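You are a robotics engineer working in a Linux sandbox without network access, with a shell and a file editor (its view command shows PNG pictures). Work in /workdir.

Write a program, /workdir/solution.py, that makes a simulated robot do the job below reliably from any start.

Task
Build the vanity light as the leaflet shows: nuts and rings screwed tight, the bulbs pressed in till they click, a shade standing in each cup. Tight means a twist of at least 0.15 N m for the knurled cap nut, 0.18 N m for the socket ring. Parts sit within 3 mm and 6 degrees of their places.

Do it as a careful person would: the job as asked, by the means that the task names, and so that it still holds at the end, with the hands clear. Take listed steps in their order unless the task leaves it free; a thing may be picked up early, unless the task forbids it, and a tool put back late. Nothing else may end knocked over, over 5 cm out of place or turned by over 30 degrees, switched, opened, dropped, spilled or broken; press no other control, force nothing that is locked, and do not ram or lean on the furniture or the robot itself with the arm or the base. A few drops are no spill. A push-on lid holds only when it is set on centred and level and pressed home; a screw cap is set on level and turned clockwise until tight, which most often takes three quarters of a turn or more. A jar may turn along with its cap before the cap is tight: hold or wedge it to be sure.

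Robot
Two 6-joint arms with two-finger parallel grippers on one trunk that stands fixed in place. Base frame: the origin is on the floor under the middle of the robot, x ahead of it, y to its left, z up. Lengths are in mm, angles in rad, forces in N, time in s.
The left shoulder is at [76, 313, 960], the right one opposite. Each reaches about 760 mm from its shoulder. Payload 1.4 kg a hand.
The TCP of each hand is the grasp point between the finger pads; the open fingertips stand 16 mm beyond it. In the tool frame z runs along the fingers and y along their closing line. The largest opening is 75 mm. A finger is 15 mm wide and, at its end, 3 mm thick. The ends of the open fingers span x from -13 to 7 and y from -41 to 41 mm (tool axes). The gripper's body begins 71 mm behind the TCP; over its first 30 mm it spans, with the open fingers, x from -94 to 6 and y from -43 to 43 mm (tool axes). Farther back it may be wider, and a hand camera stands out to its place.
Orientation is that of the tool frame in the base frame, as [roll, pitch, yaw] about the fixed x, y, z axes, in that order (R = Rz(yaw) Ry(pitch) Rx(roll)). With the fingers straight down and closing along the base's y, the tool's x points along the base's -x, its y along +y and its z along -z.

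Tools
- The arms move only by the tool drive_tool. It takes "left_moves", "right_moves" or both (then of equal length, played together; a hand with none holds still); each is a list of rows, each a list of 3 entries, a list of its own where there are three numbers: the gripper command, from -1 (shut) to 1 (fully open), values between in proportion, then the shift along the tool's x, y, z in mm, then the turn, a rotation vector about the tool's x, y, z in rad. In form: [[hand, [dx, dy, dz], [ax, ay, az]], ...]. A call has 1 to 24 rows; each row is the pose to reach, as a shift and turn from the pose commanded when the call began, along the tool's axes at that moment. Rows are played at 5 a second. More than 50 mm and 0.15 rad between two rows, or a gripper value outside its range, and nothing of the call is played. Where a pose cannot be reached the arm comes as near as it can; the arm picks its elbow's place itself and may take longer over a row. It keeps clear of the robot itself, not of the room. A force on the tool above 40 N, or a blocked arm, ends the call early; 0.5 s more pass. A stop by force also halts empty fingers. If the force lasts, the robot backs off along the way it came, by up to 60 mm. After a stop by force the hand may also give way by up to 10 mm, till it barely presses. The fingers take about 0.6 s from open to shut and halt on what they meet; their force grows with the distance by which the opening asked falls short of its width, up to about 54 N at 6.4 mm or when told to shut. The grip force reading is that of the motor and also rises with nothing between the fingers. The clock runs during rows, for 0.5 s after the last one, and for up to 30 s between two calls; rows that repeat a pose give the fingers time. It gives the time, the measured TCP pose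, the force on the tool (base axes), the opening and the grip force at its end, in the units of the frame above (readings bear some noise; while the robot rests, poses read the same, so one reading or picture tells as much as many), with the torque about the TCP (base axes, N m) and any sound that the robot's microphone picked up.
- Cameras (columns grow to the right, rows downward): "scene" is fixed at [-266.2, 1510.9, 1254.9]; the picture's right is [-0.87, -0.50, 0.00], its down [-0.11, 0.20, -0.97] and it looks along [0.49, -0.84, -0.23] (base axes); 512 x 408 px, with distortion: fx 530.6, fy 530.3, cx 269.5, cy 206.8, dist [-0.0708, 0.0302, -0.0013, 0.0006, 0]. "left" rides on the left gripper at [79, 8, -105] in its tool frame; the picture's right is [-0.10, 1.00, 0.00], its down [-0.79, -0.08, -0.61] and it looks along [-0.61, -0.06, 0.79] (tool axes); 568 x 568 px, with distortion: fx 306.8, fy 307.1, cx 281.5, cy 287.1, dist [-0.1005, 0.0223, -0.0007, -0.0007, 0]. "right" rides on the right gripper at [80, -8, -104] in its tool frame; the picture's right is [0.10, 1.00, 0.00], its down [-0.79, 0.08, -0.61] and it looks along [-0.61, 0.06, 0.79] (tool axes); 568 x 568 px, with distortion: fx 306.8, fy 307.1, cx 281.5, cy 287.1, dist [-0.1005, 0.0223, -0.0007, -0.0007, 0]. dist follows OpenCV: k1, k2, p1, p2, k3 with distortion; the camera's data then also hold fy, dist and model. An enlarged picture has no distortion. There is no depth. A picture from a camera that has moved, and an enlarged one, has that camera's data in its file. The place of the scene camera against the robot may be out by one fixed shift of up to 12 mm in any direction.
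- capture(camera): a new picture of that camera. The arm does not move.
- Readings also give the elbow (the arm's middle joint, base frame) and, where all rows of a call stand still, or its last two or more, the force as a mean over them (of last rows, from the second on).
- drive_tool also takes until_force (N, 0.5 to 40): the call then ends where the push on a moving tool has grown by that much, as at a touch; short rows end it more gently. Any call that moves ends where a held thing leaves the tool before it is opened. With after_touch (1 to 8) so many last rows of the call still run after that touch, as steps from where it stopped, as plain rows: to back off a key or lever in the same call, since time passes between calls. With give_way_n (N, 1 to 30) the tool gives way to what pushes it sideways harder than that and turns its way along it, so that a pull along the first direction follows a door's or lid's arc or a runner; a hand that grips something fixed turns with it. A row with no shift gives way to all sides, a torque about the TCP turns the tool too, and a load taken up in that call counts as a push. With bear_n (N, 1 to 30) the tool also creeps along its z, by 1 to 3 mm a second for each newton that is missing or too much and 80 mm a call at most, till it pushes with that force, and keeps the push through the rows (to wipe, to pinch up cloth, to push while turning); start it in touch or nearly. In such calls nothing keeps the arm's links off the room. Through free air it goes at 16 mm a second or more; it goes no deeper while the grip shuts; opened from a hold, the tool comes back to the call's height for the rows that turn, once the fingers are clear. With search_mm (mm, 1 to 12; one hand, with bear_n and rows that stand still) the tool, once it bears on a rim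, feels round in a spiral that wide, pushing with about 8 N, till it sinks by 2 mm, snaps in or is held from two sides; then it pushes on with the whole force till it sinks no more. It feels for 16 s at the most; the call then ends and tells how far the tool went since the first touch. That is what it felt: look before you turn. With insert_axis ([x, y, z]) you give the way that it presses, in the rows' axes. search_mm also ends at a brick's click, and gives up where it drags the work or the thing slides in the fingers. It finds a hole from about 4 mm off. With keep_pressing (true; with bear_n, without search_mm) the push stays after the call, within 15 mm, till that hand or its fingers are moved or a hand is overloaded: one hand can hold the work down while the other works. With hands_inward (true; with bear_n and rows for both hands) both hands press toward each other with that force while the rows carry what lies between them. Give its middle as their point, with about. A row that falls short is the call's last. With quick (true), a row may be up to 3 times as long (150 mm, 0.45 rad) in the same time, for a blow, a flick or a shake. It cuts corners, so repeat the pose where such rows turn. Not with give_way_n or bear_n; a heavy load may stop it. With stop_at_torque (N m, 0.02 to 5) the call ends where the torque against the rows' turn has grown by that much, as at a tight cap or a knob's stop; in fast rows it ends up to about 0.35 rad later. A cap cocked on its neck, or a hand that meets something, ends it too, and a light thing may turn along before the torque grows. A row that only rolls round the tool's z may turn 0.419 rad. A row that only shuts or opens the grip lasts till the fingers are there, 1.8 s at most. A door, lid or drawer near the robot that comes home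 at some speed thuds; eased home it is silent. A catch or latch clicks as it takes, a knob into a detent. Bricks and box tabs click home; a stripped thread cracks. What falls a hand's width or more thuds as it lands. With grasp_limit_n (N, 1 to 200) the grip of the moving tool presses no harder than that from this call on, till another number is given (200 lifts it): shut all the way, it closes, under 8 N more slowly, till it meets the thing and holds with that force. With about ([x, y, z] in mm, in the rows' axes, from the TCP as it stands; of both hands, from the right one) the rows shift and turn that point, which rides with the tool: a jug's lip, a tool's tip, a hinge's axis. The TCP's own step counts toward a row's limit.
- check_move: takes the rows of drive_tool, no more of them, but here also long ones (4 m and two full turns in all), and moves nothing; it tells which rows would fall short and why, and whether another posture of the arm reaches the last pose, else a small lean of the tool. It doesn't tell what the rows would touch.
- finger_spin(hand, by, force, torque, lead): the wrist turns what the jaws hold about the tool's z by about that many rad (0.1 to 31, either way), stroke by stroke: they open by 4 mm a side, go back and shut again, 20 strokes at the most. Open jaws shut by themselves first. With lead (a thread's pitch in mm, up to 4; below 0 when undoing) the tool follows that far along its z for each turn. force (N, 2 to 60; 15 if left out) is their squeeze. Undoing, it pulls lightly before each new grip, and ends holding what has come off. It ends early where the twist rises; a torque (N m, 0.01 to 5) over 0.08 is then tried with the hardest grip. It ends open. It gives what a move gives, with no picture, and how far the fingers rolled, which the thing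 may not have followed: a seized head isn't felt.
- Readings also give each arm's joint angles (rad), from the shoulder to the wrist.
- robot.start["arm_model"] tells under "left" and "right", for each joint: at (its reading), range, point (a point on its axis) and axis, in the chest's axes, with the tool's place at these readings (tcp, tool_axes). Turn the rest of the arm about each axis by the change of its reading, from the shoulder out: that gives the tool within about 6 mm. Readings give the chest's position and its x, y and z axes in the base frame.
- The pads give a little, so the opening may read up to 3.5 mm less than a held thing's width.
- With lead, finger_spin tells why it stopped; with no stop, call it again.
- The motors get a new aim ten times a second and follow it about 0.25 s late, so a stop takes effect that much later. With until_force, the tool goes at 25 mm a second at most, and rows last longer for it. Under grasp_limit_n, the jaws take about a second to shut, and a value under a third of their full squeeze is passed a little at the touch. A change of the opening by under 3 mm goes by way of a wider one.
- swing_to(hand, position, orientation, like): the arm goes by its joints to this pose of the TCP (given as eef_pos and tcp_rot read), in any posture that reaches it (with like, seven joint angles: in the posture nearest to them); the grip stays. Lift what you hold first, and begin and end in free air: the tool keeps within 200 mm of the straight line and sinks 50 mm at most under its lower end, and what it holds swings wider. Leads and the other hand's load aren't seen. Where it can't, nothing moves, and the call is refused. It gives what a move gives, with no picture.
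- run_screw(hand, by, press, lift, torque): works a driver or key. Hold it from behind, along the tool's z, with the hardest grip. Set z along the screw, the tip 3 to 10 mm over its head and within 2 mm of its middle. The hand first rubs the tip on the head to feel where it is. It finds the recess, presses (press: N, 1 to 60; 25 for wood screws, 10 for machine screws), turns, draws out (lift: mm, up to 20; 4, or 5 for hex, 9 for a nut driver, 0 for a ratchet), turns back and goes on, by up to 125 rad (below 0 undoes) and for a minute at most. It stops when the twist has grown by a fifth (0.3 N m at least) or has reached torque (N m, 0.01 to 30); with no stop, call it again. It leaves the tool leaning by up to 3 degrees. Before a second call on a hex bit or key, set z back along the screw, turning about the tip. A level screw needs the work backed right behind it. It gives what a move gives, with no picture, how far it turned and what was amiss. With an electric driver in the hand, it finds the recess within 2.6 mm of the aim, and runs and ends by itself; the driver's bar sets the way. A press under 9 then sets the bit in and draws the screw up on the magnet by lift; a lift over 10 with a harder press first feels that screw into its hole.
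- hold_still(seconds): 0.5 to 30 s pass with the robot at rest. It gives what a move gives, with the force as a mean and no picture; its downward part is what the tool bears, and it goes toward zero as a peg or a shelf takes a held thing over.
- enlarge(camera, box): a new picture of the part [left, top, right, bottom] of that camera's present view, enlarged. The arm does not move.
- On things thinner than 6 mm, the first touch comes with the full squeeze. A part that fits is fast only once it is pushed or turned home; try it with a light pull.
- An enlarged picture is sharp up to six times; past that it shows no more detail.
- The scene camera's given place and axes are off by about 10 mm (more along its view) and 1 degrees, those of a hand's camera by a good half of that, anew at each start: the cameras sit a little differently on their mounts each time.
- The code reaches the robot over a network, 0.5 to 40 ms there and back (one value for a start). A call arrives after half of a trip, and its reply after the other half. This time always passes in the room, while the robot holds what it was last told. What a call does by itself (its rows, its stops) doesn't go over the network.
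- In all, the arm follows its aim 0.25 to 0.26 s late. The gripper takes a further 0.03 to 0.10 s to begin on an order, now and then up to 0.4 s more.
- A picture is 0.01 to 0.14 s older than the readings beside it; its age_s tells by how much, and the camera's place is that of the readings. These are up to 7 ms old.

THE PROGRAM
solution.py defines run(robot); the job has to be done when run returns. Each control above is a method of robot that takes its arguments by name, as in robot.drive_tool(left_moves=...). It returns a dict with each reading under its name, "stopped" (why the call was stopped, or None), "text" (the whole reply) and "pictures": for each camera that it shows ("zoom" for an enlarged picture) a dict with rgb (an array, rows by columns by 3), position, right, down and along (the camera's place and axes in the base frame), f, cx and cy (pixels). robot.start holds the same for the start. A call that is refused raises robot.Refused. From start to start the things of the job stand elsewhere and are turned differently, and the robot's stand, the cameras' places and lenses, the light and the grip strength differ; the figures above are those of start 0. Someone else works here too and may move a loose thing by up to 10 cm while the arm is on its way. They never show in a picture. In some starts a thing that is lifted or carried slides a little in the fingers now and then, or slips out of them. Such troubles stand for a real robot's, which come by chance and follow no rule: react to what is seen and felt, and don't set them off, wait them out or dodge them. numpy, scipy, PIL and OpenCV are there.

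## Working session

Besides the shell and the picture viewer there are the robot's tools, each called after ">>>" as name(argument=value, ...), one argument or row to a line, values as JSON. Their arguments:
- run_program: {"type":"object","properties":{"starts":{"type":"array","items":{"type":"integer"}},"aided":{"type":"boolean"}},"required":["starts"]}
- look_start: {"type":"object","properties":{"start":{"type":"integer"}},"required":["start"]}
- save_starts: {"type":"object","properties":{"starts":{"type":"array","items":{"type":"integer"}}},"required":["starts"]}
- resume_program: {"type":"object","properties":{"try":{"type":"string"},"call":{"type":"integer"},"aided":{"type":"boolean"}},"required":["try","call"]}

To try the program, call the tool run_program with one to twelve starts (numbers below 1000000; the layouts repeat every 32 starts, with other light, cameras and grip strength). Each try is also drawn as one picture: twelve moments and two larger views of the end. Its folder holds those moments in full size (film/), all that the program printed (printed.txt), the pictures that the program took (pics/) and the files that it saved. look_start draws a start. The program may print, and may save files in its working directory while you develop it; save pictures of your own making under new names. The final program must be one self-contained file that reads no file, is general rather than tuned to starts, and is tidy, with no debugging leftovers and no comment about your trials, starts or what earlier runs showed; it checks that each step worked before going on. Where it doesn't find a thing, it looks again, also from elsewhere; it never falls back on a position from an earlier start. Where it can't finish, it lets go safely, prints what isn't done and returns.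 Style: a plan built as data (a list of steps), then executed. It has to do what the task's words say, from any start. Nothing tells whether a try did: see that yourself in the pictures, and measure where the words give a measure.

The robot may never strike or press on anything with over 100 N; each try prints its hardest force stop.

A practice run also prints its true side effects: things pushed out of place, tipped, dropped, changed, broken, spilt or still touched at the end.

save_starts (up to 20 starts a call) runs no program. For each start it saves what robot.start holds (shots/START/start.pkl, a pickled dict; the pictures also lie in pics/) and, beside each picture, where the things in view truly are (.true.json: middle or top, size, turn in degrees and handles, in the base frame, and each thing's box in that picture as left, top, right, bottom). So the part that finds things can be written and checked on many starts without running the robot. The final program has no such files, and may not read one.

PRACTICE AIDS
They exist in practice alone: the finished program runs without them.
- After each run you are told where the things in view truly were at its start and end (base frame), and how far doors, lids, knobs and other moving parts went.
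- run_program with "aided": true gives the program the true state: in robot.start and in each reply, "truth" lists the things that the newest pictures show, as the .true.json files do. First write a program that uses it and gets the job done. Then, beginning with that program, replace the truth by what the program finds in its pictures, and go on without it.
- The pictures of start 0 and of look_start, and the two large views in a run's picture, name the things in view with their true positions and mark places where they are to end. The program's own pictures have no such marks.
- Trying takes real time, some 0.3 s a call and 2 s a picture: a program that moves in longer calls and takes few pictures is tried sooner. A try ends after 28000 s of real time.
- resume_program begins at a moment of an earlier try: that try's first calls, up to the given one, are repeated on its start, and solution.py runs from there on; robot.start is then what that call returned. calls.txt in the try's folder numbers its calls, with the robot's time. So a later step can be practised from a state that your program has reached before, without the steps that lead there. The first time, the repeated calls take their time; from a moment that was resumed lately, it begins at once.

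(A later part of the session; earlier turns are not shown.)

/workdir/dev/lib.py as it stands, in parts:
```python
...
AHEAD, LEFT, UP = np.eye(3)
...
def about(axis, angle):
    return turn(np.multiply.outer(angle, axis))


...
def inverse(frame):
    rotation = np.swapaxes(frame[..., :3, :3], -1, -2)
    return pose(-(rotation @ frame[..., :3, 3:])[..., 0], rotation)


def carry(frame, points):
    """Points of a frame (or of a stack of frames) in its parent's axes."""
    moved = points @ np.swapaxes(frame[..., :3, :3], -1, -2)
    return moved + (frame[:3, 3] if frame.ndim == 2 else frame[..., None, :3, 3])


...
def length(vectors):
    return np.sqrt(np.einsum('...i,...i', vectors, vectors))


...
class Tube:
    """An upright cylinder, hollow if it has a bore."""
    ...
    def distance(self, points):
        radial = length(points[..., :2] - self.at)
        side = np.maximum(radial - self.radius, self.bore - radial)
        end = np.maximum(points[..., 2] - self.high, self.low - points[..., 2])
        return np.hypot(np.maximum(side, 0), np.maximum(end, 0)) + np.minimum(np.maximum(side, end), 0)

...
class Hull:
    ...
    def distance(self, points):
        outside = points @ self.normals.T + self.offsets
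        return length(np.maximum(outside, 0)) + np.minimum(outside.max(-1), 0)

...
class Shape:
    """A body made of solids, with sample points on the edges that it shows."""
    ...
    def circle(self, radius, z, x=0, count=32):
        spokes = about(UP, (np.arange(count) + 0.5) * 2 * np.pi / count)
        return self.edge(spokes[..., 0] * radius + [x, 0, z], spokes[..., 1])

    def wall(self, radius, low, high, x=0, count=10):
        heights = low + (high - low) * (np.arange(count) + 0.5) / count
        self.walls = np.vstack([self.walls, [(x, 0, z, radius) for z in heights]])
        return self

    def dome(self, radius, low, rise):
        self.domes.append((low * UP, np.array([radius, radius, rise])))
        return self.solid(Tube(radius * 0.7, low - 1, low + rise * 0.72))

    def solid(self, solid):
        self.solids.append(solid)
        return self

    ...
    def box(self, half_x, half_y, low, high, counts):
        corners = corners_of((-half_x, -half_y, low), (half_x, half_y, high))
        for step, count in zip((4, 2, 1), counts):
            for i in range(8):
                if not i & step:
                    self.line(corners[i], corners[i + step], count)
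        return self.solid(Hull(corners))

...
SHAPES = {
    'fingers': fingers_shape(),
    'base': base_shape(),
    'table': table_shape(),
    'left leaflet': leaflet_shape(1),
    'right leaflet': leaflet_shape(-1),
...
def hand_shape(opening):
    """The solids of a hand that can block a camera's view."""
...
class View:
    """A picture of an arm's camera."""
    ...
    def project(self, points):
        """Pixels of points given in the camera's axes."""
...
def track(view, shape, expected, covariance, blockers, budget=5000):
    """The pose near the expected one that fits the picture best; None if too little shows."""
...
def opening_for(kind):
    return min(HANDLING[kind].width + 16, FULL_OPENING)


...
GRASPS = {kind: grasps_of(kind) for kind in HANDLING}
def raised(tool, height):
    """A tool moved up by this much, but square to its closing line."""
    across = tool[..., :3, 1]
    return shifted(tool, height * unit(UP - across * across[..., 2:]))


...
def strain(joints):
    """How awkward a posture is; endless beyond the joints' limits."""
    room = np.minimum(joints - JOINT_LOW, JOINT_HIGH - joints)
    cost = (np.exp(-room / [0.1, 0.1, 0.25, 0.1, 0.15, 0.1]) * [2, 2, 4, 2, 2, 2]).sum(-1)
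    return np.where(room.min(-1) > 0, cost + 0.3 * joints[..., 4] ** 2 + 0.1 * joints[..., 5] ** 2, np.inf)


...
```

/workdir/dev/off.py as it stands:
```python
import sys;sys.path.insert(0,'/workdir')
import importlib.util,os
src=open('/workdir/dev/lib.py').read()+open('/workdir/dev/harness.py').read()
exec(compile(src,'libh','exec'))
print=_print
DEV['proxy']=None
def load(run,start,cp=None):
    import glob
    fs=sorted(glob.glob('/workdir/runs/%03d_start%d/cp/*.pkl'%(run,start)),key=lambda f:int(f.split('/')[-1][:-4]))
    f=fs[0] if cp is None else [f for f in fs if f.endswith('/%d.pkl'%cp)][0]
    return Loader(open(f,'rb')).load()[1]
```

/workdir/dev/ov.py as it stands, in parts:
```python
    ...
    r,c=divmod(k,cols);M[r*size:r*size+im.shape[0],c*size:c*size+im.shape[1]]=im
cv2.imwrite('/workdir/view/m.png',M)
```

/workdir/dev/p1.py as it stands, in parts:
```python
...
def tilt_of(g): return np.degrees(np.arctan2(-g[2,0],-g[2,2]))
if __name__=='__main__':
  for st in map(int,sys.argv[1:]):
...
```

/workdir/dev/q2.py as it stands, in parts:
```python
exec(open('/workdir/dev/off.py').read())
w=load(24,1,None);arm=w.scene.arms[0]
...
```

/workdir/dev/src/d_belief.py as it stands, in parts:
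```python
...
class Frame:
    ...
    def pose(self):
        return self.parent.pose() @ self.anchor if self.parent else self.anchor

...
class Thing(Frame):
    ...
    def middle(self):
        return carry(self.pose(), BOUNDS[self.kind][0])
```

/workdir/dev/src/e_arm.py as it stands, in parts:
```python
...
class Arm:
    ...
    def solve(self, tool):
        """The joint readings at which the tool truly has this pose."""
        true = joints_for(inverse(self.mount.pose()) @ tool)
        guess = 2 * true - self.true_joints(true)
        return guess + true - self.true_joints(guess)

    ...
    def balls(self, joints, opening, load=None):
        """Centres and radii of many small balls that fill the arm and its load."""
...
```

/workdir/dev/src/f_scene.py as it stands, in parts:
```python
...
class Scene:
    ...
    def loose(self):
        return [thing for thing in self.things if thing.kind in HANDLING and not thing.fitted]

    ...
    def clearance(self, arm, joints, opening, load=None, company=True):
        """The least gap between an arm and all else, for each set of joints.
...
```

>>> run_program(
  starts=[0,1,3,4,7,8,14,15],
  aided=true,
)

```text
start 0: the program ran to its end; ended at 237 s after 125 calls; force stops 0; side effects: none; picture: runs/025_start0/film.png
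truly, at the start (base frame, mm): cover bar middle [380.0, 45.0, 744.0], turned -90.0 degrees; stem sleeve middle [364.0, 270.0, 750.0], turned -100.0 degrees; shade cup middle [435.0, 274.0, 748.0], turned -89.0 degrees; opal shade middle [520.0, -196.0, 782.0], turned -145.0 degrees; stem sleeve middle [461.0, 131.0, 750.0], turned -12.0 degrees; shade cup middle [561.0, 300.0, 748.0], turned 107.0 degrees; opal shade middle [383.0, -212.0, 782.0], turned 157.0 degrees; stem sleeve middle [522.0, 231.0, 750.0], turned 3.0 degrees; shade cup middle [727.0, 310.0, 748.0], turned -179.0 degrees; opal shade middle [490.0, -286.0, 782.0], turned 73.0 degrees; knurled cap nut middle [447.0, 49.0, 749.0], turned -113.0 degrees; knurled cap nut middle [394.0, -282.0, 749.0], turned -144.0 degrees; socket ring middle [608.0, -263.0, 753.0], turned 114.0 degrees; capsule bulb middle [548.0, -29.0, 766.0], turned -46.0 degrees; socket ring middle [487.0, -93.0, 753.0], turned -99.0 degrees; capsule bulb middle [474.0, -24.0, 766.0], turned 168.0 degrees
truly, at the end (base frame, mm): cover bar middle [380.0, 45.0, 744.0], turned -90.0 degrees; stem sleeve middle [364.0, 270.0, 750.0], turned -100.0 degrees; shade cup middle [435.0, 274.0, 748.0], turned -89.0 degrees; opal shade middle [520.0, -196.0, 782.0], turned -145.0 degrees; stem sleeve middle [461.0, 131.0, 750.0], turned -12.0 degrees; shade cup middle [561.0, 300.0, 748.0], turned 107.0 degrees; opal shade middle [383.0, -212.0, 782.0], turned 157.0 degrees; stem sleeve middle [522.0, 231.0, 750.0], turned 3.0 degrees; shade cup middle [727.0, 310.0, 748.0], turned -179.0 degrees; opal shade middle [490.0, -286.0, 782.0], turned 73.0 degrees; knurled cap nut middle [447.0, 49.0, 749.0], turned -113.0 degrees; socket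 ring middle [608.0, -263.0, 753.0], turned 114.0 degrees; capsule bulb middle [590.0, 20.0, 848.0], turned -91.0 degrees; socket ring middle [487.0, -93.0, 753.0], turned -99.0 degrees; capsule bulb middle [590.0, -90.0, 848.0], turned 83.0 degrees; socket ring middle [518.0, 155.0, 753.0], turned -102.0 degrees

start 1: the program ran to its end; ended at 231 s after 122 calls; force stops 0; side effects: none; picture: runs/025_start1/film.png
truly, at the start (base frame, mm): cover bar middle [272.0, 16.0, 744.0], turned -90.0 degrees; stem sleeve middle [303.0, 248.0, 750.0], turned -79.0 degrees; shade cup middle [349.0, 80.0, 748.0], turned 5.0 degrees; opal shade middle [266.0, -196.0, 782.0], turned -173.0 degrees; stem sleeve middle [354.0, 321.0, 750.0], turned 68.0 degrees; shade cup middle [432.0, 359.0, 748.0], turned 128.0 degrees; opal shade middle [471.0, -213.0, 782.0], turned -65.0 degrees; stem sleeve middle [512.0, 359.0, 750.0], turned 170.0 degrees; shade cup middle [621.0, 361.0, 748.0], turned 26.0 degrees; opal shade middle [708.0, -204.0, 782.0], turned -106.0 degrees; knurled cap nut middle [362.0, 203.0, 749.0], turned 1.0 degrees; knurled cap nut middle [346.0, -48.0, 749.0], turned -6.0 degrees; socket ring middle [433.0, 41.0, 753.0], turned -122.0 degrees; capsule bulb middle [237.0, 226.0, 766.0], turned 110.0 degrees; socket ring middle [411.0, -35.0, 753.0], turned 119.0 degrees; capsule bulb middle [247.0, 287.0, 766.0], turned -65.0 degrees
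truly, at the end (base frame, mm): cover bar middle [272.0, 16.0, 744.0], turned -90.0 degrees; stem sleeve middle [303.0, 248.0, 750.0], turned -79.0 degrees; shade cup middle [349.0, 80.0, 748.0], turned 5.0 degrees; opal shade middle [266.0, -196.0, 782.0], turned -173.0 degrees; stem sleeve middle [354.0, 321.0, 750.0], turned 68.0 degrees; shade cup middle [432.0, 359.0, 748.0], turned 128.0 degrees; opal shade middle [471.0, -213.0, 782.0], turned -65.0 degrees; stem sleeve middle [512.0, 359.0, 750.0], turned 170.0 degrees; shade cup middle [621.0, 361.0, 748.0], turned 26.0 degrees; knurled cap nut middle [362.0, 203.0, 749.0], turned 1.0 degrees; knurled cap nut middle [346.0, -48.0, 749.0], turned -6.0 degrees; socket ring middle [433.0, 41.0, 753.0], turned -122.0 degrees; capsule bulb middle [490.0, 70.0, 848.0], turned 88.0 degrees; socket ring middle [411.0, -35.0, 753.0], turned 119.0 degrees; capsule bulb middle [490.0, -40.0, 848.0], turned -93.0 degrees; socket ring middle [366.0, -215.0, 753.0], turned -77.0 degrees

start 3: the program ran to its end; ended at 311 s after 149 calls; force stops 0; side effects: light bulb is still touched; picture: runs/025_start3/film.png
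truly, at the start (base frame, mm): cover bar middle [368.0, 14.0, 744.0], turned -87.0 degrees; stem sleeve middle [503.0, 117.0, 750.0], turned 64.0 degrees; shade cup middle [401.0, 312.0, 748.0], turned -80.0 degrees; opal shade middle [368.0, -206.0, 782.0], turned -130.0 degrees; stem sleeve middle [442.0, 121.0, 750.0], turned 5.0 degrees; shade cup middle [506.0, 192.0, 748.0], turned -146.0 degrees; opal shade middle [473.0, -256.0, 782.0], turned 137.0 degrees; stem sleeve middle [555.0, 266.0, 750.0], turned 162.0 degrees; shade cup middle [685.0, 299.0, 748.0], turned -140.0 degrees; opal shade middle [587.0, -258.0, 782.0], turned 42.0 degrees; knurled cap nut middle [530.0, -20.0, 749.0], turned 139.0 degrees; knurled cap nut middle [671.0, -292.0, 749.0], turned -147.0 degrees; socket ring middle [443.0, -62.0, 753.0], turned -29.0 degrees; capsule bulb middle [632.0, -77.0, 766.0], turned -83.0 degrees; socket ring middle [546.0, -177.0, 753.0], turned 168.0 degrees; capsule bulb middle [430.0, -188.0, 766.0], turned 149.0 degrees
truly, at the end (base frame, mm): cover bar middle [368.0, 14.0, 744.0], turned -87.0 degrees; stem sleeve middle [503.0, 117.0, 750.0], turned 64.0 degrees; shade cup middle [401.0, 312.0, 748.0], turned -80.0 degrees; opal shade middle [368.0, -206.0, 782.0], turned -130.0 degrees; stem sleeve middle [442.0, 121.0, 750.0], turned 5.0 degrees; shade cup middle [506.0, 192.0, 748.0], turned -146.0 degrees; opal shade middle [473.0, -256.0, 782.0], turned 137.0 degrees; stem sleeve middle [555.0, 266.0, 750.0], turned 162.0 degrees; shade cup middle [685.0, 299.0, 748.0], turned -140.0 degrees; opal shade middle [587.0, -258.0, 782.0], turned 42.0 degrees; knurled cap nut middle [530.0, -20.0, 749.0], turned 139.0 degrees; socket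 ring middle [443.0, -62.0, 753.0], turned -29.0 degrees; capsule bulb middle [632.0, -77.0, 766.0], turned -83.0 degrees; socket ring middle [546.0, -177.0, 753.0], turned 168.0 degrees; capsule bulb middle [588.0, 19.0, 848.0], turned -91.0 degrees; socket ring middle [445.0, 32.0, 753.0], turned -101.0 degrees
put on the bulb at +0 mm: the right arm was stopped: stopped in row 12 (right hand): the arm was blocked; the commanded pose is now the measured one
put on the bulb at +0 mm: the right arm was stopped: stopped in row 12 (right hand): the arm was blocked; the commanded pose is now the measured one

start 4: the program ran to its end; ended at 225 s after 117 calls; force stops 0; side effects: none; picture: runs/025_start4/film.png
truly, at the start (base frame, mm): cover bar middle [328.0, -80.0, 744.0], turned -90.0 degrees; stem sleeve middle [399.0, 144.0, 750.0], turned -128.0 degrees; shade cup middle [321.0, 211.0, 748.0], turned -86.0 degrees; opal shade middle [421.0, -349.0, 782.0], turned 131.0 degrees; stem sleeve middle [412.0, 45.0, 750.0], turned 160.0 degrees; shade cup middle [455.0, 210.0, 748.0], turned -91.0 degrees; opal shade middle [501.0, -326.0, 782.0], turned -1.0 degrees; stem sleeve middle [342.0, 139.0, 750.0], turned -11.0 degrees; shade cup middle [561.0, 164.0, 748.0], turned -91.0 degrees; opal shade middle [697.0, -382.0, 782.0], turned 169.0 degrees; knurled cap nut middle [628.0, 177.0, 749.0], turned 168.0 degrees; knurled cap nut middle [347.0, -315.0, 749.0], turned 80.0 degrees; socket ring middle [437.0, -199.0, 753.0], turned -118.0 degrees; capsule bulb middle [561.0, -294.0, 766.0], turned 16.0 degrees; socket ring middle [340.0, -379.0, 753.0], turned -149.0 degrees; capsule bulb middle [410.0, -253.0, 766.0], turned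 179.0 degrees
truly, at the end (base frame, mm): cover bar middle [328.0, -80.0, 744.0], turned -90.0 degrees; stem sleeve middle [399.0, 144.0, 750.0], turned -128.0 degrees; shade cup middle [321.0, 211.0, 748.0], turned -86.0 degrees; opal shade middle [421.0, -349.0, 782.0], turned 131.0 degrees; stem sleeve middle [412.0, 45.0, 750.0], turned 160.0 degrees; shade cup middle [455.0, 210.0, 748.0], turned -91.0 degrees; opal shade middle [501.0, -326.0, 782.0], turned -1.0 degrees; stem sleeve middle [342.0, 139.0, 750.0], turned -11.0 degrees; shade cup middle [561.0, 164.0, 748.0], turned -91.0 degrees; opal shade middle [697.0, -382.0, 782.0], turned 169.0 degrees; knurled cap nut middle [628.0, 177.0, 749.0], turned 168.0 degrees; knurled cap nut middle [347.0, -315.0, 749.0], turned 80.0 degrees; socket ring middle [437.0, -199.0, 753.0], turned -118.0 degrees; capsule bulb middle [540.0, -80.0, 848.0], turned 89.0 degrees; socket ring middle [340.0, -379.0, 753.0], turned -149.0 degrees; capsule bulb middle [540.0, -190.0, 848.0], turned -91.0 degrees

start 7: the program ran to its end; ended at 375 s after 198 calls; force stops 0; side effects: none; picture: runs/025_start7/film.png
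truly, at the start (base frame, mm): cover bar middle [362.0, -94.0, 744.0], turned -91.0 degrees; stem sleeve middle [488.0, 120.0, 750.0], turned 16.0 degrees; shade cup middle [483.0, 199.0, 748.0], turned -75.0 degrees; opal shade middle [437.0, -401.0, 782.0], turned -23.0 degrees; stem sleeve middle [538.0, -11.0, 750.0], turned 102.0 degrees; shade cup middle [585.0, 182.0, 748.0], turned 116.0 degrees; opal shade middle [539.0, -348.0, 782.0], turned -103.0 degrees; stem sleeve middle [429.0, -103.0, 750.0], turned -87.0 degrees; shade cup middle [752.0, 201.0, 748.0], turned 22.0 degrees; opal shade middle [452.0, -250.0, 782.0], turned -102.0 degrees; knurled cap nut middle [437.0, 64.0, 749.0], turned -51.0 degrees; knurled cap nut middle [428.0, -312.0, 749.0], turned -113.0 degrees; socket ring middle [433.0, -41.0, 753.0], turned -102.0 degrees; capsule bulb middle [549.0, -166.0, 766.0], turned -112.0 degrees; socket ring middle [352.0, -341.0, 753.0], turned -35.0 degrees; capsule bulb middle [530.0, -102.0, 766.0], turned -112.0 degrees
truly, at the end (base frame, mm): cover bar middle [362.0, -94.0, 744.0], turned -91.0 degrees; stem sleeve middle [488.0, 120.0, 750.0], turned 16.0 degrees; shade cup middle [483.0, 199.0, 748.0], turned -75.0 degrees; opal shade middle [437.0, -401.0, 782.0], turned -23.0 degrees; stem sleeve middle [538.0, -11.0, 750.0], turned 102.0 degrees; shade cup middle [585.0, 182.0, 748.0], turned 116.0 degrees; opal shade middle [539.0, -348.0, 782.0], turned -103.0 degrees; stem sleeve middle [429.0, -103.0, 750.0], turned -87.0 degrees; shade cup middle [752.0, 201.0, 748.0], turned 22.0 degrees; opal shade middle [452.0, -250.0, 782.0], turned -102.0 degrees; knurled cap nut middle [437.0, 64.0, 749.0], turned -51.0 degrees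; knurled cap nut middle [428.0, -312.0, 749.0], turned -113.0 degrees; socket ring middle [433.0, -41.0, 753.0], turned -102.0 degrees; capsule bulb middle [590.0, -190.0, 848.0], turned -93.0 degrees; socket ring middle [352.0, -341.0, 753.0], turned -35.0 degrees; capsule bulb middle [590.0, -80.0, 848.0], turned -89.0 degrees
put on the bulb at -110 mm: the right arm was stopped: stopped in row 12 (right hand): the arm was blocked; the commanded pose is now the measured one

start 8: the program ran to its end; ended at 273 s after 134 calls; force stops 0; side effects: none; picture: runs/025_start8/film.png
truly, at the start (base frame, mm): cover bar middle [319.0, -30.0, 744.0], turned -86.0 degrees; stem sleeve middle [511.0, 263.0, 750.0], turned 60.0 degrees; shade cup middle [330.0, 230.0, 748.0], turned 49.0 degrees; opal shade middle [455.0, -335.0, 782.0], turned -35.0 degrees; stem sleeve middle [405.0, 131.0, 750.0], turned -62.0 degrees; shade cup middle [425.0, 254.0, 748.0], turned -152.0 degrees; opal shade middle [308.0, -327.0, 782.0], turned 154.0 degrees; stem sleeve middle [409.0, 69.0, 750.0], turned -72.0 degrees; shade cup middle [636.0, 227.0, 748.0], turned -55.0 degrees; opal shade middle [587.0, -340.0, 782.0], turned -130.0 degrees; knurled cap nut middle [462.0, 185.0, 749.0], turned -70.0 degrees; knurled cap nut middle [386.0, -256.0, 749.0], turned -162.0 degrees; socket ring middle [381.0, -318.0, 753.0], turned -40.0 degrees; capsule bulb middle [475.0, 72.0, 748.0], turned 157.0 degrees; socket ring middle [304.0, -256.0, 753.0], turned 33.0 degrees; capsule bulb middle [449.0, -141.0, 766.0], turned -162.0 degrees
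truly, at the end (base frame, mm): cover bar middle [319.0, -30.0, 744.0], turned -86.0 degrees; stem sleeve middle [511.0, 263.0, 750.0], turned 60.0 degrees; shade cup middle [330.0, 230.0, 748.0], turned 49.0 degrees; opal shade middle [455.0, -335.0, 782.0], turned -35.0 degrees; stem sleeve middle [405.0, 131.0, 750.0], turned -62.0 degrees; shade cup middle [425.0, 254.0, 748.0], turned -152.0 degrees; opal shade middle [308.0, -327.0, 782.0], turned 154.0 degrees; stem sleeve middle [409.0, 69.0, 750.0], turned -72.0 degrees; shade cup middle [636.0, 227.0, 748.0], turned -55.0 degrees; opal shade middle [587.0, -340.0, 782.0], turned -130.0 degrees; knurled cap nut middle [462.0, 185.0, 749.0], turned -70.0 degrees; knurled cap nut middle [386.0, -256.0, 749.0], turned -162.0 degrees; socket ring middle [381.0, -318.0, 753.0], turned -40.0 degrees; capsule bulb middle [475.0, 72.0, 748.0], turned 157.0 degrees; socket ring middle [304.0, -256.0, 753.0], turned 33.0 degrees; capsule bulb middle [540.0, 80.0, 848.0], turned -93.0 degrees
put on the bulb at +110 mm: the bulb cannot be brought to its place
put on the bulb at +110 mm: the bulb cannot be brought to its place

start 14: the program ran to its end; ended at 223 s after 118 calls; force stops 0; side effects: none; picture: runs/025_start14/film.png
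truly, at the start (base frame, mm): cover bar middle [424.0, -3.0, 744.0], turned -90.0 degrees; stem sleeve middle [566.0, 180.0, 750.0], turned 12.0 degrees; shade cup middle [414.0, 260.0, 748.0], turned 41.0 degrees; opal shade middle [544.0, -197.0, 782.0], turned -22.0 degrees; stem sleeve middle [492.0, -124.0, 750.0], turned -36.0 degrees; shade cup middle [633.0, 252.0, 748.0], turned 169.0 degrees; opal shade middle [770.0, -302.0, 782.0], turned 87.0 degrees; stem sleeve middle [496.0, 73.0, 750.0], turned -99.0 degrees; shade cup middle [741.0, 241.0, 748.0], turned 120.0 degrees; opal shade middle [635.0, -258.0, 782.0], turned -13.0 degrees; knurled cap nut middle [490.0, 293.0, 749.0], turned -106.0 degrees; knurled cap nut middle [480.0, -260.0, 749.0], turned -109.0 degrees; socket ring middle [571.0, -333.0, 753.0], turned 11.0 degrees; capsule bulb middle [497.0, -49.0, 766.0], turned 142.0 degrees; socket ring middle [537.0, -279.0, 753.0], turned -13.0 degrees; capsule bulb middle [444.0, -329.0, 766.0], turned 115.0 degrees
truly, at the end (base frame, mm): cover bar middle [424.0, -3.0, 744.0], turned -90.0 degrees; stem sleeve middle [566.0, 180.0, 750.0], turned 12.0 degrees; shade cup middle [414.0, 260.0, 748.0], turned 41.0 degrees; opal shade middle [544.0, -197.0, 782.0], turned -22.0 degrees; stem sleeve middle [492.0, -124.0, 750.0], turned -36.0 degrees; shade cup middle [633.0, 252.0, 748.0], turned 169.0 degrees; opal shade middle [770.0, -302.0, 782.0], turned 87.0 degrees; stem sleeve middle [496.0, 73.0, 750.0], turned -99.0 degrees; shade cup middle [741.0, 241.0, 748.0], turned 120.0 degrees; opal shade middle [635.0, -258.0, 782.0], turned -13.0 degrees; knurled cap nut middle [490.0, 293.0, 749.0], turned -106.0 degrees; knurled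 cap nut middle [480.0, -260.0, 749.0], turned -109.0 degrees; socket ring middle [571.0, -333.0, 753.0], turned 11.0 degrees; capsule bulb middle [640.0, -140.0, 848.0], turned 87.0 degrees; socket ring middle [537.0, -279.0, 753.0], turned -13.0 degrees; capsule bulb middle [640.0, -30.0, 848.0], turned 88.0 degrees

start 15: the program ran to its end; ended at 480 s after 233 calls; force stops 0; side effects: none; picture: runs/025_start15/film.png
truly, at the start (base frame, mm): cover bar middle [323.0, 12.0, 744.0], turned -88.0 degrees; stem sleeve middle [421.0, 192.0, 750.0], turned 56.0 degrees; shade cup middle [322.0, 254.0, 748.0], turned 137.0 degrees; opal shade middle [485.0, -241.0, 782.0], turned 134.0 degrees; stem sleeve middle [395.0, 119.0, 750.0], turned 47.0 degrees; shade cup middle [424.0, 292.0, 748.0], turned -137.0 degrees; opal shade middle [599.0, -268.0, 782.0], turned -93.0 degrees; stem sleeve middle [498.0, 224.0, 750.0], turned 78.0 degrees; shade cup middle [621.0, 295.0, 748.0], turned -74.0 degrees; opal shade middle [569.0, -194.0, 782.0], turned -95.0 degrees; knurled cap nut middle [686.0, 300.0, 749.0], turned 71.0 degrees; knurled cap nut middle [539.0, -318.0, 749.0], turned 133.0 degrees; socket ring middle [417.0, -140.0, 753.0], turned 107.0 degrees; capsule bulb middle [490.0, -46.0, 754.0], turned 93.0 degrees; socket ring middle [304.0, -237.0, 753.0], turned 37.0 degrees; capsule bulb middle [457.0, 143.0, 766.0], turned 133.0 degrees
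truly, at the end (base frame, mm): cover bar middle [323.0, 12.0, 744.0], turned -88.0 degrees; stem sleeve middle [421.0, 192.0, 750.0], turned 56.0 degrees; shade cup middle [322.0, 254.0, 748.0], turned 137.0 degrees; opal shade middle [485.0, -241.0, 782.0], turned 134.0 degrees; stem sleeve middle [395.0, 119.0, 750.0], turned 47.0 degrees; shade cup middle [424.0, 292.0, 748.0], turned -137.0 degrees; opal shade middle [599.0, -268.0, 782.0], turned -93.0 degrees; stem sleeve middle [498.0, 224.0, 750.0], turned 78.0 degrees; shade cup middle [621.0, 295.0, 748.0], turned -74.0 degrees; opal shade middle [569.0, -194.0, 782.0], turned -95.0 degrees; knurled cap nut middle [686.0, 300.0, 749.0], turned 71.0 degrees; knurled cap nut middle [539.0, -318.0, 749.0], turned 133.0 degrees; socket ring middle [417.0, -140.0, 753.0], turned 107.0 degrees; capsule bulb middle [490.0, -46.0, 754.0], turned 93.0 degrees; socket ring middle [304.0, -237.0, 753.0], turned 37.0 degrees; capsule bulb middle [540.0, 130.0, 848.0], turned 91.0 degrees
put on the bulb at -110 mm: the bulb did not go on
put on the bulb at +110 mm: the bulb cannot be brought to its place
put on the bulb at +110 mm: the bulb cannot be brought to its place
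```

```bash
cd /workdir; for s in 0 1 3 4 7 8 14 15; do echo == $s; grep -E "SPIN|entered|snap|>> home|TROUBLE|set_down" runs/025_start$s/log.txt | sed 's/\[ */[/g; s/  */ /g' | awk '/SPIN/{printf "%s:%s>%s ",substr($4,1,1),$6,$8;next} /entered/{for(i=1;i<=NF;i++){if($i=="foot")f=$(i+1);if($i=="yaw")y=$(i+1)};printf "E(%s,%s) ",f,y;next} /snap/{printf "SNAP\n";next} /home/{printf "h%d ",$5;next} /set_down/{printf "SD ";next} {printf "TR%s ",$1}'; echo; done
```

```text
== 0
f:1>34 h:34>-3 h:-2>0 E(84,-91) SNAP
h4 1:> 1:> 9:> E(81,-91) SNAP
h4 f:5>7 h:9>5 h:4>8 E(90,81) E(83,84) SNAP
h4 
== 1
f:1>65 f:2>3 h:3>0 h:1>2 E(84,87) SNAP
h4 1:> -:> -:> E(81,88) SNAP
h4 h:66>0 h:1>2 E(85,-93) SNAP
h4 
== 3
-:> f:40>-4 h:-3>-1 h:-4>1 E(82,-88) h4 h7 h10 h0 SD h:-4>-1 h:0>2 h:2>-1 E(81,-91) h4 h7 h0 
== 4
f:1>14 h:14>-0 h:0>2 E(83,88) SNAP
h4 5:> 6:> 8:> E(81,89) SNAP
h4 f:7>1 h:1>-2 h:-1>1 E(83,-92) SNAP
h4 
== 7
f:-40>2 f:-60>4 h:2>3 h:3>-2 E(85,-89) SNAP
h4 6:> 6:> 8:> E(81,-89) h4 h7 h10 h0 SD 1:> 1:> 8:> E(81,-89) SNAP
h4 h:2>3 h:3>4 SNAP
E(81,-93) 
== 8
-:> -:> 8:> E(-2,157) SNAP
h4 f:-6>-3 h:-2>1 h:1>3 E(83,-93) SNAP
h4 TR93 TR134 
== 14
f:-1>1 h:1>2 h:2>3 E(82,88) SNAP
h4 -:> 4:> 8:> E(81,88) SNAP
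h4 f:-0>4 h:3>-9 h:-8>4 E(84,87) SNAP
h4 
== 15
-:> -:> 8:> E(-5,93) SNAP
h4 f:4>-2 h:-3>-5 h:-5>-32 E(92,121) E(92,125) E(92,118) E(92,129) E(92,116) E(92,123) TR120 SD h:-34>-31 h:-31>1 h:0>-2 E(84,91) SNAP
h4 TR192 TR233 
```

```bash
cd /workdir; W=190 dev/lg 25 3 55 75 "  mv|CHECKP|scene|  see" | head -24;  W=190 dev/lg 25 7 60 130 "  mv|CHECKP|scene|  see" | grep -A9 "enter " | head -24; grep -h "heard" runs/02[45]*/log.txt | sed 's/.*heard/heard/; s/|.*//' | sort | uniq -c
```

```text
 57 116.0 >> grasp [0.35 -2.25 0.48 -0.48 0.1 -0.04] 
 58 118.0 grip r (0 20) 15.30 16.20
 60 119.7 SPIN held before -3 after -1
 64 127.1 SPIN held before -4 after 1
 64 127.1 enter right 
 68 140.1 >> dragged 1 [-3.62 -2.75 -8.41 4.76 -4.94 0.14] [1.4 1.1 0.4] 
 69 143.1 >> righted [-4.57 -3.47 -9.19 0.04 0.6 -0.18] 
 70 143.1 >> entered [-3.97 -4.1 -9.03 0 0.52 -0.24] [0.57 0.82 -0.03] TRUE [-3 -3] foot 82 tilt 11 yaw -88 BEL [-3.7 -4.1] 82.4
 70 143.1 press_home right 
 71 146.2 >> home 4 [-3.99 2.95 -1.77] [-1.3 -0.8 7.3] TRUE [-2 -3] foot 80 tilt 10 yaw -88 BEL [-2.8 -4.1] 79.2
 72 149.1 >> home 7 [-4 3.48 -2.68] [-4.3 -3.1 6.0] TRUE [-2 -3] foot 80 tilt 10 yaw -88 BEL [-3.2 -4 ] 78.3
 73 152.1 >> home 10 [-4.53 3.84 -5.06] [1.0 -0.3 12.9] TRUE [-2 -2] foot 80 tilt 8 yaw -87 BEL [-3.6 -4.6] 75.9
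 74 155.5 TEXT drive_tool stopped in row 12 (right hand): the arm was blocked; the commanded pose is now the measured one stops so far: 1 | stopped in row 12 (right hand): the arm was blocke
 74 155.5 TROUBLE in press_home the right arm was stopped: stopped in row 12 (right hand): the arm was blocked; the commanded pose is now the measured one
 74 155.5 PRINT put on the bulb at +0 mm: the right arm was stopped: stopped in row 12 (right hand): the arm was blocked; the commanded pose is now the measured one
 74 155.5 withdraw right
 75 157.3 TEXT drive_tool None stops so far: 1
 75 157.3 set_down right
 61 110.6 enter right 
 65 122.8 >> dragged 1 [-1.71 0.12 -9.18 5.79 -4.94 0.1 ] [-0.2 0.5 0.4] 
 66 125.7 >> righted [-1.33 1.18 -7.89 0.62 0.31 -0.08] 
 67 125.7 >> entered [-0.08 -0.1 -6.82 0.35 0.52 -0.16] [0.73 0.59 -0.34] TRUE [0 -1] foot 85 tilt 1 yaw -89 BEL [0.3 -0.3] 84.6
 67 125.7 press_home right 
 68 128.7 TEXT drive_tool None heard: snap
 68 128.7 >> home 4 [0.5 -0.02 -2.42] [0.2 0.3 8.1] TRUE [0 0] foot 81 tilt 1 yaw -89 BEL [0.3 0.4] 78.6
 68 128.7 let_go right 22.400000000
 70 131.4 check_seat right bulb(579,-81,821) 
 71 131.4 >> seat [-0.1 0.35 1.13] TRUE [0 0] foot 81 tilt 0 yaw -89 BEL [-0.2 -0.1] 82.1
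--
 87 154.2 enter right 
 91 166.4 >> dragged 1 [-3.47 -1.2 -10.69 5.07 -4.54 0.1 ] [3.6 2.7 1.2] 
 92 169.3 >> righted [-4.83 -2.56 -9.68 0.24 0.94 -0.26] 
 93 169.3 >> entered [-2.72 -2.87 -7.39 0.34 0.57 -0.39] [0.56 0.83 -0.03] TRUE [0 0] foot 81 tilt 0 yaw -89 BEL [-2.1 107 ] 84.0
 93 169.3 press_home right 
 94 172.3 >> home 4 [-2.57 2.92 -2.39] [1.6 1.7 6.7] TRUE [0 0] foot 81 tilt 0 yaw -89 BEL [-2.5 107.4] 78.6
 95 175.2 >> home 7 [-2.68 3.52 -4.43] [1.6 0.2 9.6] TRUE [0 0] foot 81 tilt 0 yaw -89 BEL [-3 107.3] 76.6
 96 178.2 >> home 10 [-2.89 4.8 -7.02] [0.9 0.4 12.4] TRUE [0 0] foot 81 tilt 0 yaw -89 BEL [-4.2 107.1] 74.0
 97 181.6 TEXT drive_tool stopped in row 12 (right hand): the arm was blocked; the commanded pose is now the measured one stops so far: 1 | stopped in row 12 (right hand): the arm was blocke
 97 181.6 TROUBLE in press_home the right arm was stopped: stopped in row 12 (right hand): the arm was blocked; the commanded pose is now the measured one
      1 heard: pop 
     18 heard: snap
      2 heard: snap 
```

```bash
cd /workdir; cat > dev/q3.py <<'E'
exec(open('/workdir/dev/off.py').read())
import glob
D=[(f,pickle.load(open(f,'rb'))) for f in sorted(glob.glob('/workdir/runs/02[5-9]*/spin/*.pkl'))]
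def name(f): return f.split('start')[1].replace('/spin','')[:-4]
if __name__=='__main__':
  tiles=[]
  for f,d in D:
    v=View(d['pic'],None);seen=d['seen']@pose(rotation=about(UP,-np.radians(d['err'])))
    hands=[(hand_shape(d['opening']),d['hand'])]
    cov=np.diag([0.3,0.3,0.3,0.005,0.005,0.06])**2
    fits=[track(v,SHAPES['bulb'],seen@pose(rotation=about(UP,a)),cov,hands,1) for a in np.radians(np.arange(-90,90,10))]
    eye=inverse(seen)[:3,3]
    print('%7s'%name(f),'H' if d['held'] else 'f','az%4d el%3d'%((np.degrees(np.arctan2(eye[1],eye[0]))+90)%180-90,np.degrees(np.arcsin(eye[2]/length(eye)))),' '.join('%2d'%(100*x.quality) for x in fits))
    p=v.project(carry(seen,np.array([0,0,9.])));s=int(v.focal[0]*14/length(eye))
    im=cv2.resize(v.rgb[max(int(p[1])-s,0):int(p[1])+s,max(int(p[0])-s,0):int(p[0])+s],(160,160),interpolation=cv2.INTER_CUBIC)
    cv2.putText(im,name(f),(2,12),0,0.45,(255,0,255));tiles.append(im)
  while len(tiles)%8: tiles.append(tiles[0]*0)
  cv2.imwrite('/workdir/view/m.png',np.vstack([np.hstack(tiles[i:i+8]) for i in range(0,len(tiles),8)])[...,::-1])
E
python3 dev/q3.py
```

```text
  0/105 H az -75 el 27 39 39 39 39 43 42 51 54 60 64 61 59 55 53 49 51 42 38
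  0/108 H az -76 el 28 35 30 39 39 42 49 52 48 52 60 64 57 51 51 52 52 39 38
   0/46 f az  39 el 29 36 34 34 34 33 36 35 36 34 37 34 36 36 33 36 35 36 34
   0/57 H az  52 el 17 39 46 47 45 54 49 50 47 60 64 59 45 46 44 39 41 43 41
   0/60 H az  52 el 17 36 42 42 41 42 46 49 41 46 55 51 40 42 46 38 43 41 41
   0/98 f az -80 el 39 53 47 51 54 53 62 64 65 67 72 76 63 64 65 65 54 55 55
  1/109 H az -20 el 24 33 38 35 33 35 48 37 30 37 56 34 36 37 39 32 33 31 32
  1/112 H az -20 el 24 42 44 39 41 48 49 43 39 46 61 46 44 43 46 39 41 38 42
   1/44 f az -37 el 37 49 51 49 51 49 46 49 49 50 47 48 48 47 48 45 50 49 52
   1/49 f az -26 el 37 53 52 53 53 55 57 48 50 56 63 55 54 53 57 52 53 52 53
   1/55 H az -23 el 24 42 44 42 47 47 49 44 43 46 62 53 45 44 49 43 41 40 42
   1/58 H az -23 el 25 41 46 42 39 45 40 41 36 51 57 41 42 43 46 39 44 37 42
 14/105 H az -73 el 15 43 39 43 45 54 53 48 50 66 62 59 52 57 58 56 48 50 50
 14/108 H az -73 el 15 38 40 39 40 39 45 47 40 45 55 50 45 46 43 43 48 43 42
  14/44 f az -58 el 28 49 52 49 44 48 57 50 54 62 72 65 65 63 64 66 59 57 51
  14/51 H az -55 el 14 38 40 36 33 35 40 41 41 51 60 54 50 48 49 47 49 43 46
  14/54 H az -55 el 14 32 42 35 30 38 40 39 39 52 61 54 46 51 55 43 46 42 44
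  14/98 f az -77 el 27 50 50 48 52 54 61 61 65 68 72 70 68 66 65 66 58 56 53
 15/124 H az  51 el 37 33 40 43 38 49 47 49 38 46 46 47 37 33 38 27 35 34 36
 15/179 H az  33 el 39 37 35 34 36 36 41 34 38 42 59 34 35 34 38 38 35 39 35
 15/182 H az  34 el 40 34 37 37 36 37 42 36 38 39 54 38 36 36 43 37 36 37 41
  15/69 f az  58 el 48 58 59 62 64 68 70 70 69 73 75 66 65 65 65 63 59 55 56
  15/75 H az  52 el 39 34 35 37 35 40 38 38 39 46 48 37 36 39 37 32 32 30 32
  15/78 H az  52 el 39 35 38 40 43 46 51 54 44 51 55 48 37 38 38 32 34 37 33
  3/137 H az -46 el 15 30 30 26 28 23 31 26 28 34 50 37 32 28 39 35 35 33 35
  3/140 H az -46 el 14 38 32 34 35 29 33 31 34 42 53 41 35 33 38 38 34 36 33
   3/49 f az -44 el 28 60 61 55 55 54 56 56 60 59 70 62 59 56 64 57 62 57 60
   3/60 H az -30 el 18 38 37 42 43 38 43 34 38 49 51 41 38 36 43 38 34 36 39
   3/64 H az -33 el 18 44 42 50 46 42 50 41 47 50 62 51 44 46 48 48 40 48 47
   3/78 H az -38 el 24 38 46 40 37 38 43 38 40 40 55 44 44 46 44 36 43 39 35
  4/104 H az -57 el 36 50 46 45 44 44 51 47 51 60 68 60 58 61 57 54 55 51 50
  4/107 H az -57 el 35 44 42 39 43 43 48 47 49 62 70 58 57 49 57 53 54 42 46
   4/44 f az -76 el 38 50 45 47 52 49 58 58 61 68 74 73 65 64 62 64 57 53 51
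   4/53 H az -74 el 29 41 38 39 40 43 45 50 51 58 64 62 60 55 53 51 50 41 44
   4/56 H az -73 el 29 36 34 33 34 39 43 45 48 51 61 53 50 46 49 42 44 40 37
   4/98 f az -50 el 45 57 49 48 48 47 60 53 52 57 69 57 53 55 61 61 52 52 55
  7/186 H az -62 el 32 41 36 40 37 38 43 44 45 52 60 52 53 53 51 47 48 46 41
  7/189 H az -62 el 32 33 29 26 28 31 34 35 36 39 53 44 39 40 43 40 39 34 34
   7/44 f az -73 el 42 50 46 48 51 50 56 56 63 62 69 66 65 59 60 59 59 52 50
   7/48 f az  84 el 35 38 38 43 40 46 47 47 47 49 52 44 48 44 49 41 42 40 41
   7/58 H az -52 el 33 35 34 36 29 30 40 38 37 40 58 48 42 49 45 43 37 42 35
   7/61 H az -51 el 34 42 38 39 35 39 40 41 37 45 60 51 45 49 49 49 43 44 40
   8/72 f az  83 el 36 47 51 52 51 59 63 63 64 72 74 67 63 64 59 57 50 51 46
   8/80 H az  87 el 24 31 31 29 31 34 42 44 43 52 51 50 43 42 43 34 32 30 33
   8/83 H az  87 el 25 33 29 34 31 40 45 49 43 57 57 54 45 42 41 33 33 30 32
```

View /workdir/view/m.png

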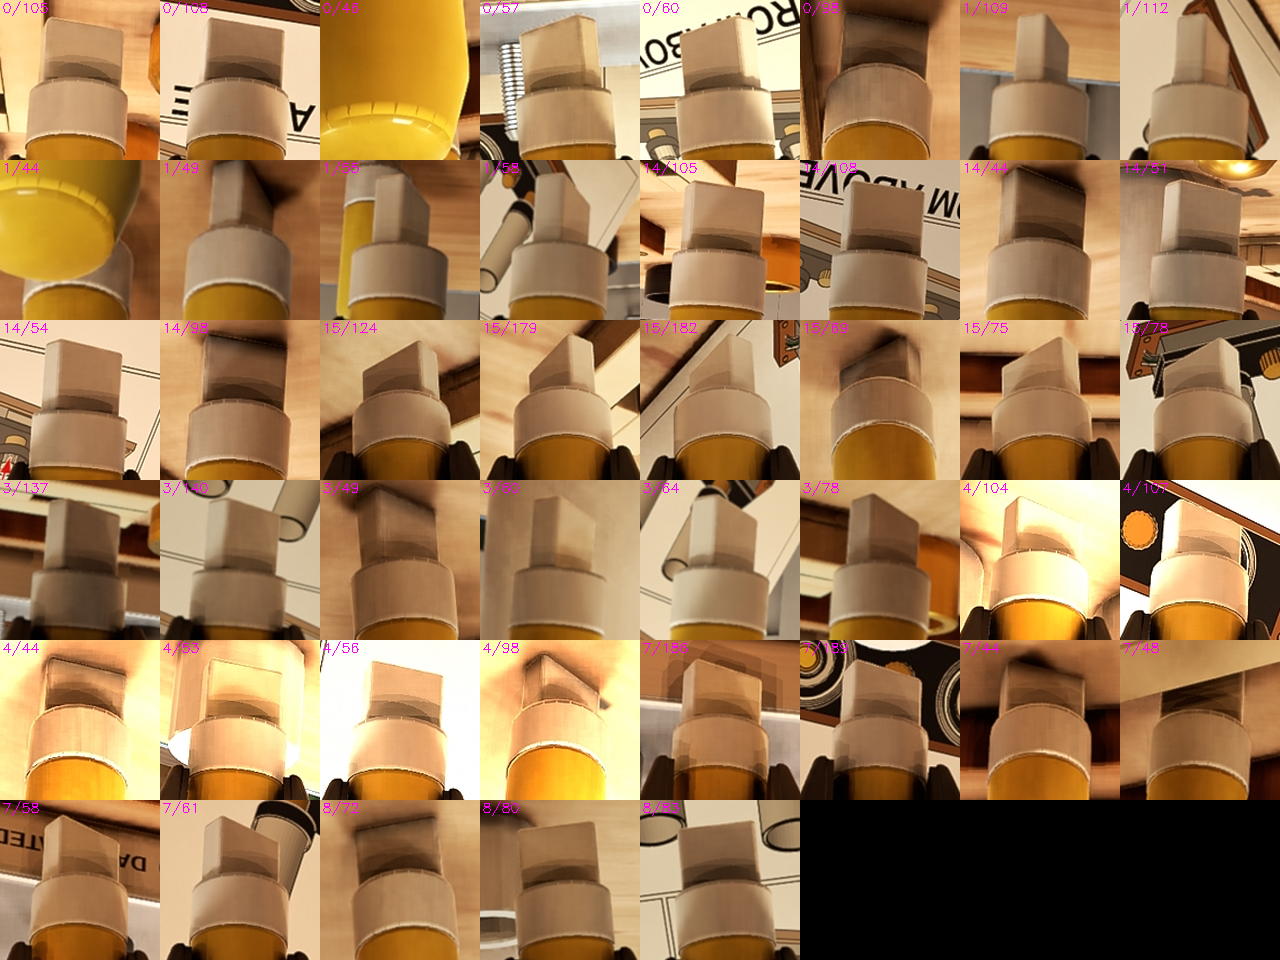

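```bash
cd /workdir; cat > dev/q4.py <<'E'
__name__='x'
exec(open('/workdir/dev/q3.py').read())
def mk(hx,hy,T,r1=7.86,h1=21,r2=7.7,z0=0):
    bulb = Shape().box(hx, hy, z0, T, (6, 3, 7)).solid(Tube(7.8, T, 45.9))
    bulb.circle(r1, T, count=20).circle(r2, h1, count=20).wall(r1, T, h1, count=4)
    return bulb.wall(7.64, h1, 45.9).dome(7.64, 45.9, 7.4)
V=[(View(d['pic'],None),d['seen']@pose(rotation=about(UP,-np.radians(d['err']))),[(hand_shape(d['opening']),d['hand'])]) for f,d in D if d['held']]
def score(*a,**k):
    s=mk(*a,**k);cov=np.diag([0.5,0.5,0.5,0.02,0.02,0.02])**2
    return np.mean([track(v,s,seen,cov,h,300).quality for v,seen,h in V])
for a in [(6.3,2.2,12.3),(6.1,2.2,12.3),(5.9,2.2,12.3),(6.1,2.0,12.3),(6.1,2.4,12.3),(6.1,2.2,12.0),(6.1,2.2,12.6)]: print(a,round(score(*a),3))
for k in [dict(r1=7.7),dict(r1=8),dict(h1=20.6),dict(h1=21.4),dict(z0=.3),dict(z0=-.3)]: print(k,round(score(6.1,2.2,12.3,**k),3))
E
python3 dev/q4.py; cat > dev/q5.py <<'E'
exec(open('/workdir/dev/off.py').read())
import glob
for st in (8,15):
    print(glob.glob('/workdir/runs/025_start%d/cp/*'%st))
    cp=max(int(f.split('/')[-1][:-4]) for f in glob.glob('/workdir/runs/025_start%d/cp/*'%st))
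    w=load(25,st,cp);p=w.planner;s=w.scene
    b=[t for t in s.loose() if t.kind=='bulb'];print([t.pose().round(2)[:3].tolist() for t in b])
    b=b[0];tools=b.pose()@GRASPS['bulb'][0];level=np.abs(tools[...,2,1])<.1
    for arm in s.arms:
        T=tools[level];q=arm.solve(T);ok=np.isfinite(strain(q))&np.isfinite(strain(arm.solve(raised(T,40))))
        g=s.clearance(arm,q[ok],opening_for('bulb'),company=False)
        print(arm.side,level.sum(),ok.sum(),np.sort(g)[::-1][:10].round(1))
        for i in np.argsort(-g)[:2]:
            C,R=arm.balls(q[ok][i][None],opening_for('bulb'));C=C[0]
            print('   ',T[ok][i][:3,2].round(2),[(t.kind,round((t.shape.distance(carry(inverse(t.pose()),C))-R).min(),1)) for t in s.things if (t.shape.distance(carry(inverse(t.pose()),C))-R).min()<8])
E
python3 dev/q5.py
```

```text
(6.3, 2.2, 12.3) 0.588
(6.1, 2.2, 12.3) 0.567
(5.9, 2.2, 12.3) 0.539
(6.1, 2.0, 12.3) 0.548
(6.1, 2.4, 12.3) 0.567
(6.1, 2.2, 12.0) 0.568
(6.1, 2.2, 12.6) 0.551
{'r1': 7.7} 0.545
{'r1': 8} 0.573
{'h1': 20.6} 0.545
{'h1': 21.4} 0.553
{'z0': 0.3} 0.576
{'z0': -0.3} 0.543
['/workdir/runs/025_start8/cp/67.pkl', '/workdir/runs/025_start8/cp/93.pkl', '/workdir/runs/025_start8/cp/40.pkl']
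[[[-0.81, -0.44, 0.38, 449.25], [0.33, 0.19, 0.92, 47.65], [-0.48, 0.88, -0.01, 747.54]]]
left 120 37 [-1.8 -2.2 -2.4 -2.7 -2.7 -3.  -3.8 -3.9 -4.9 -5.2]
    [-0.26 -0.57 -0.78] [('base', np.float64(-1.2)), ('bulb', np.float64(-1.8)), ('bulb', np.float64(7.8)), ('table', np.float64(-0.5))]
    [-0.26 -0.57 -0.78] [('base', np.float64(-2.9)), ('bulb', np.float64(-2.2)), ('table', np.float64(-4.3))]
right 120 0 []
['/workdir/runs/025_start15/cp/192.pkl', '/workdir/runs/025_start15/cp/64.pkl', '/workdir/runs/025_start15/cp/40.pkl']
[[[-0.04, -0.45, 0.89, 455.32], [1.0, -0.03, 0.03, -50.78], [0.01, 0.89, 0.45, 741.32]]]
left 120 0 []
right 120 4 [-5.1 -6.3 -6.4 -6.6]
    [ 0.1   0.02 -1.  ] [('base', np.float64(-6.1)), ('bulb', np.float64(7.8))]
    [ 0.1   0.02 -1.  ] [('base', np.float64(-7.3)), ('bulb', np.float64(7.8))]
```

```bash
cd /workdir; python3 - <<'E'
import json,glob,cv2,numpy as np
for s in (15,8):
  for f in glob.glob(f'shots/{s}/**/*.true.json',recursive=True)[:3]:
    for t in json.load(open(f)):
        if 'bulb' in str(t.get('name','')) and t.get('tilt',0)>5: print(s,f[-22:],t)
E
cat > dev/q6.py <<'E'
exec(open('/workdir/dev/off.py').read())
import glob
tiles=[]
for st in (15,8):
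    w=load(25,st,40);s=w.scene
    b=[t for t in s.loose() if t.kind=='bulb' and t.pose()[2,2]<.9][0];print(b.pose().round(2),s.base.pose()[:3,3],w.fixtures[3].pose()[:3,3])
    out=[]
    for f in sorted(glob.glob('/workdir/runs/025_start%d/pics/*.json'%st))[:40]:
        if 'true' in f or 'scene' in f or 'zoom' in f: continue
        j=json.load(open(f));p=b.middle()-j['position'];z=p@j['along']
        u,v=j['cx']+j['f']*(p@j['right'])/z,j['cy']+j['f']*(p@j['down'])/z
        if 70<u<500 and 70<v<380: out.append((length(p),f,int(u),int(v)))
    for d,f,u,v in sorted(out)[:4]:
        im=cv2.imread(f[:-5]+'.png');tiles.append(cv2.resize(im[v-65:v+65,u-65:u+65],(330,330),interpolation=cv2.INTER_CUBIC))
cv2.imwrite('/workdir/view/m.png',np.vstack([np.hstack(tiles[i:i+4]) for i in (0,4)]))
E
python3 dev/q6.py
```

```text
[[ -0.06  -0.45   0.89 456.05]
 [  1.    -0.08   0.03 -50.67]
 [  0.06   0.89   0.45 741.53]
 [  0.     0.     0.     1.  ]] [ 530.72   15.49  740.  ] [ 440.59   16.15  740.13]
[[ -0.81  -0.44   0.39 452.82]
 [  0.33   0.19   0.92  46.84]
 [ -0.48   0.88  -0.01 747.54]
 [  0.     0.     0.     1.  ]] [527.43 -31.14 740.  ] [437.27 -30.96 740.1 ]Traceback (most recent call last):
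  File "<stdin>", line 5, in <module>
AttributeError: 'str' object has no attribute 'get'
```

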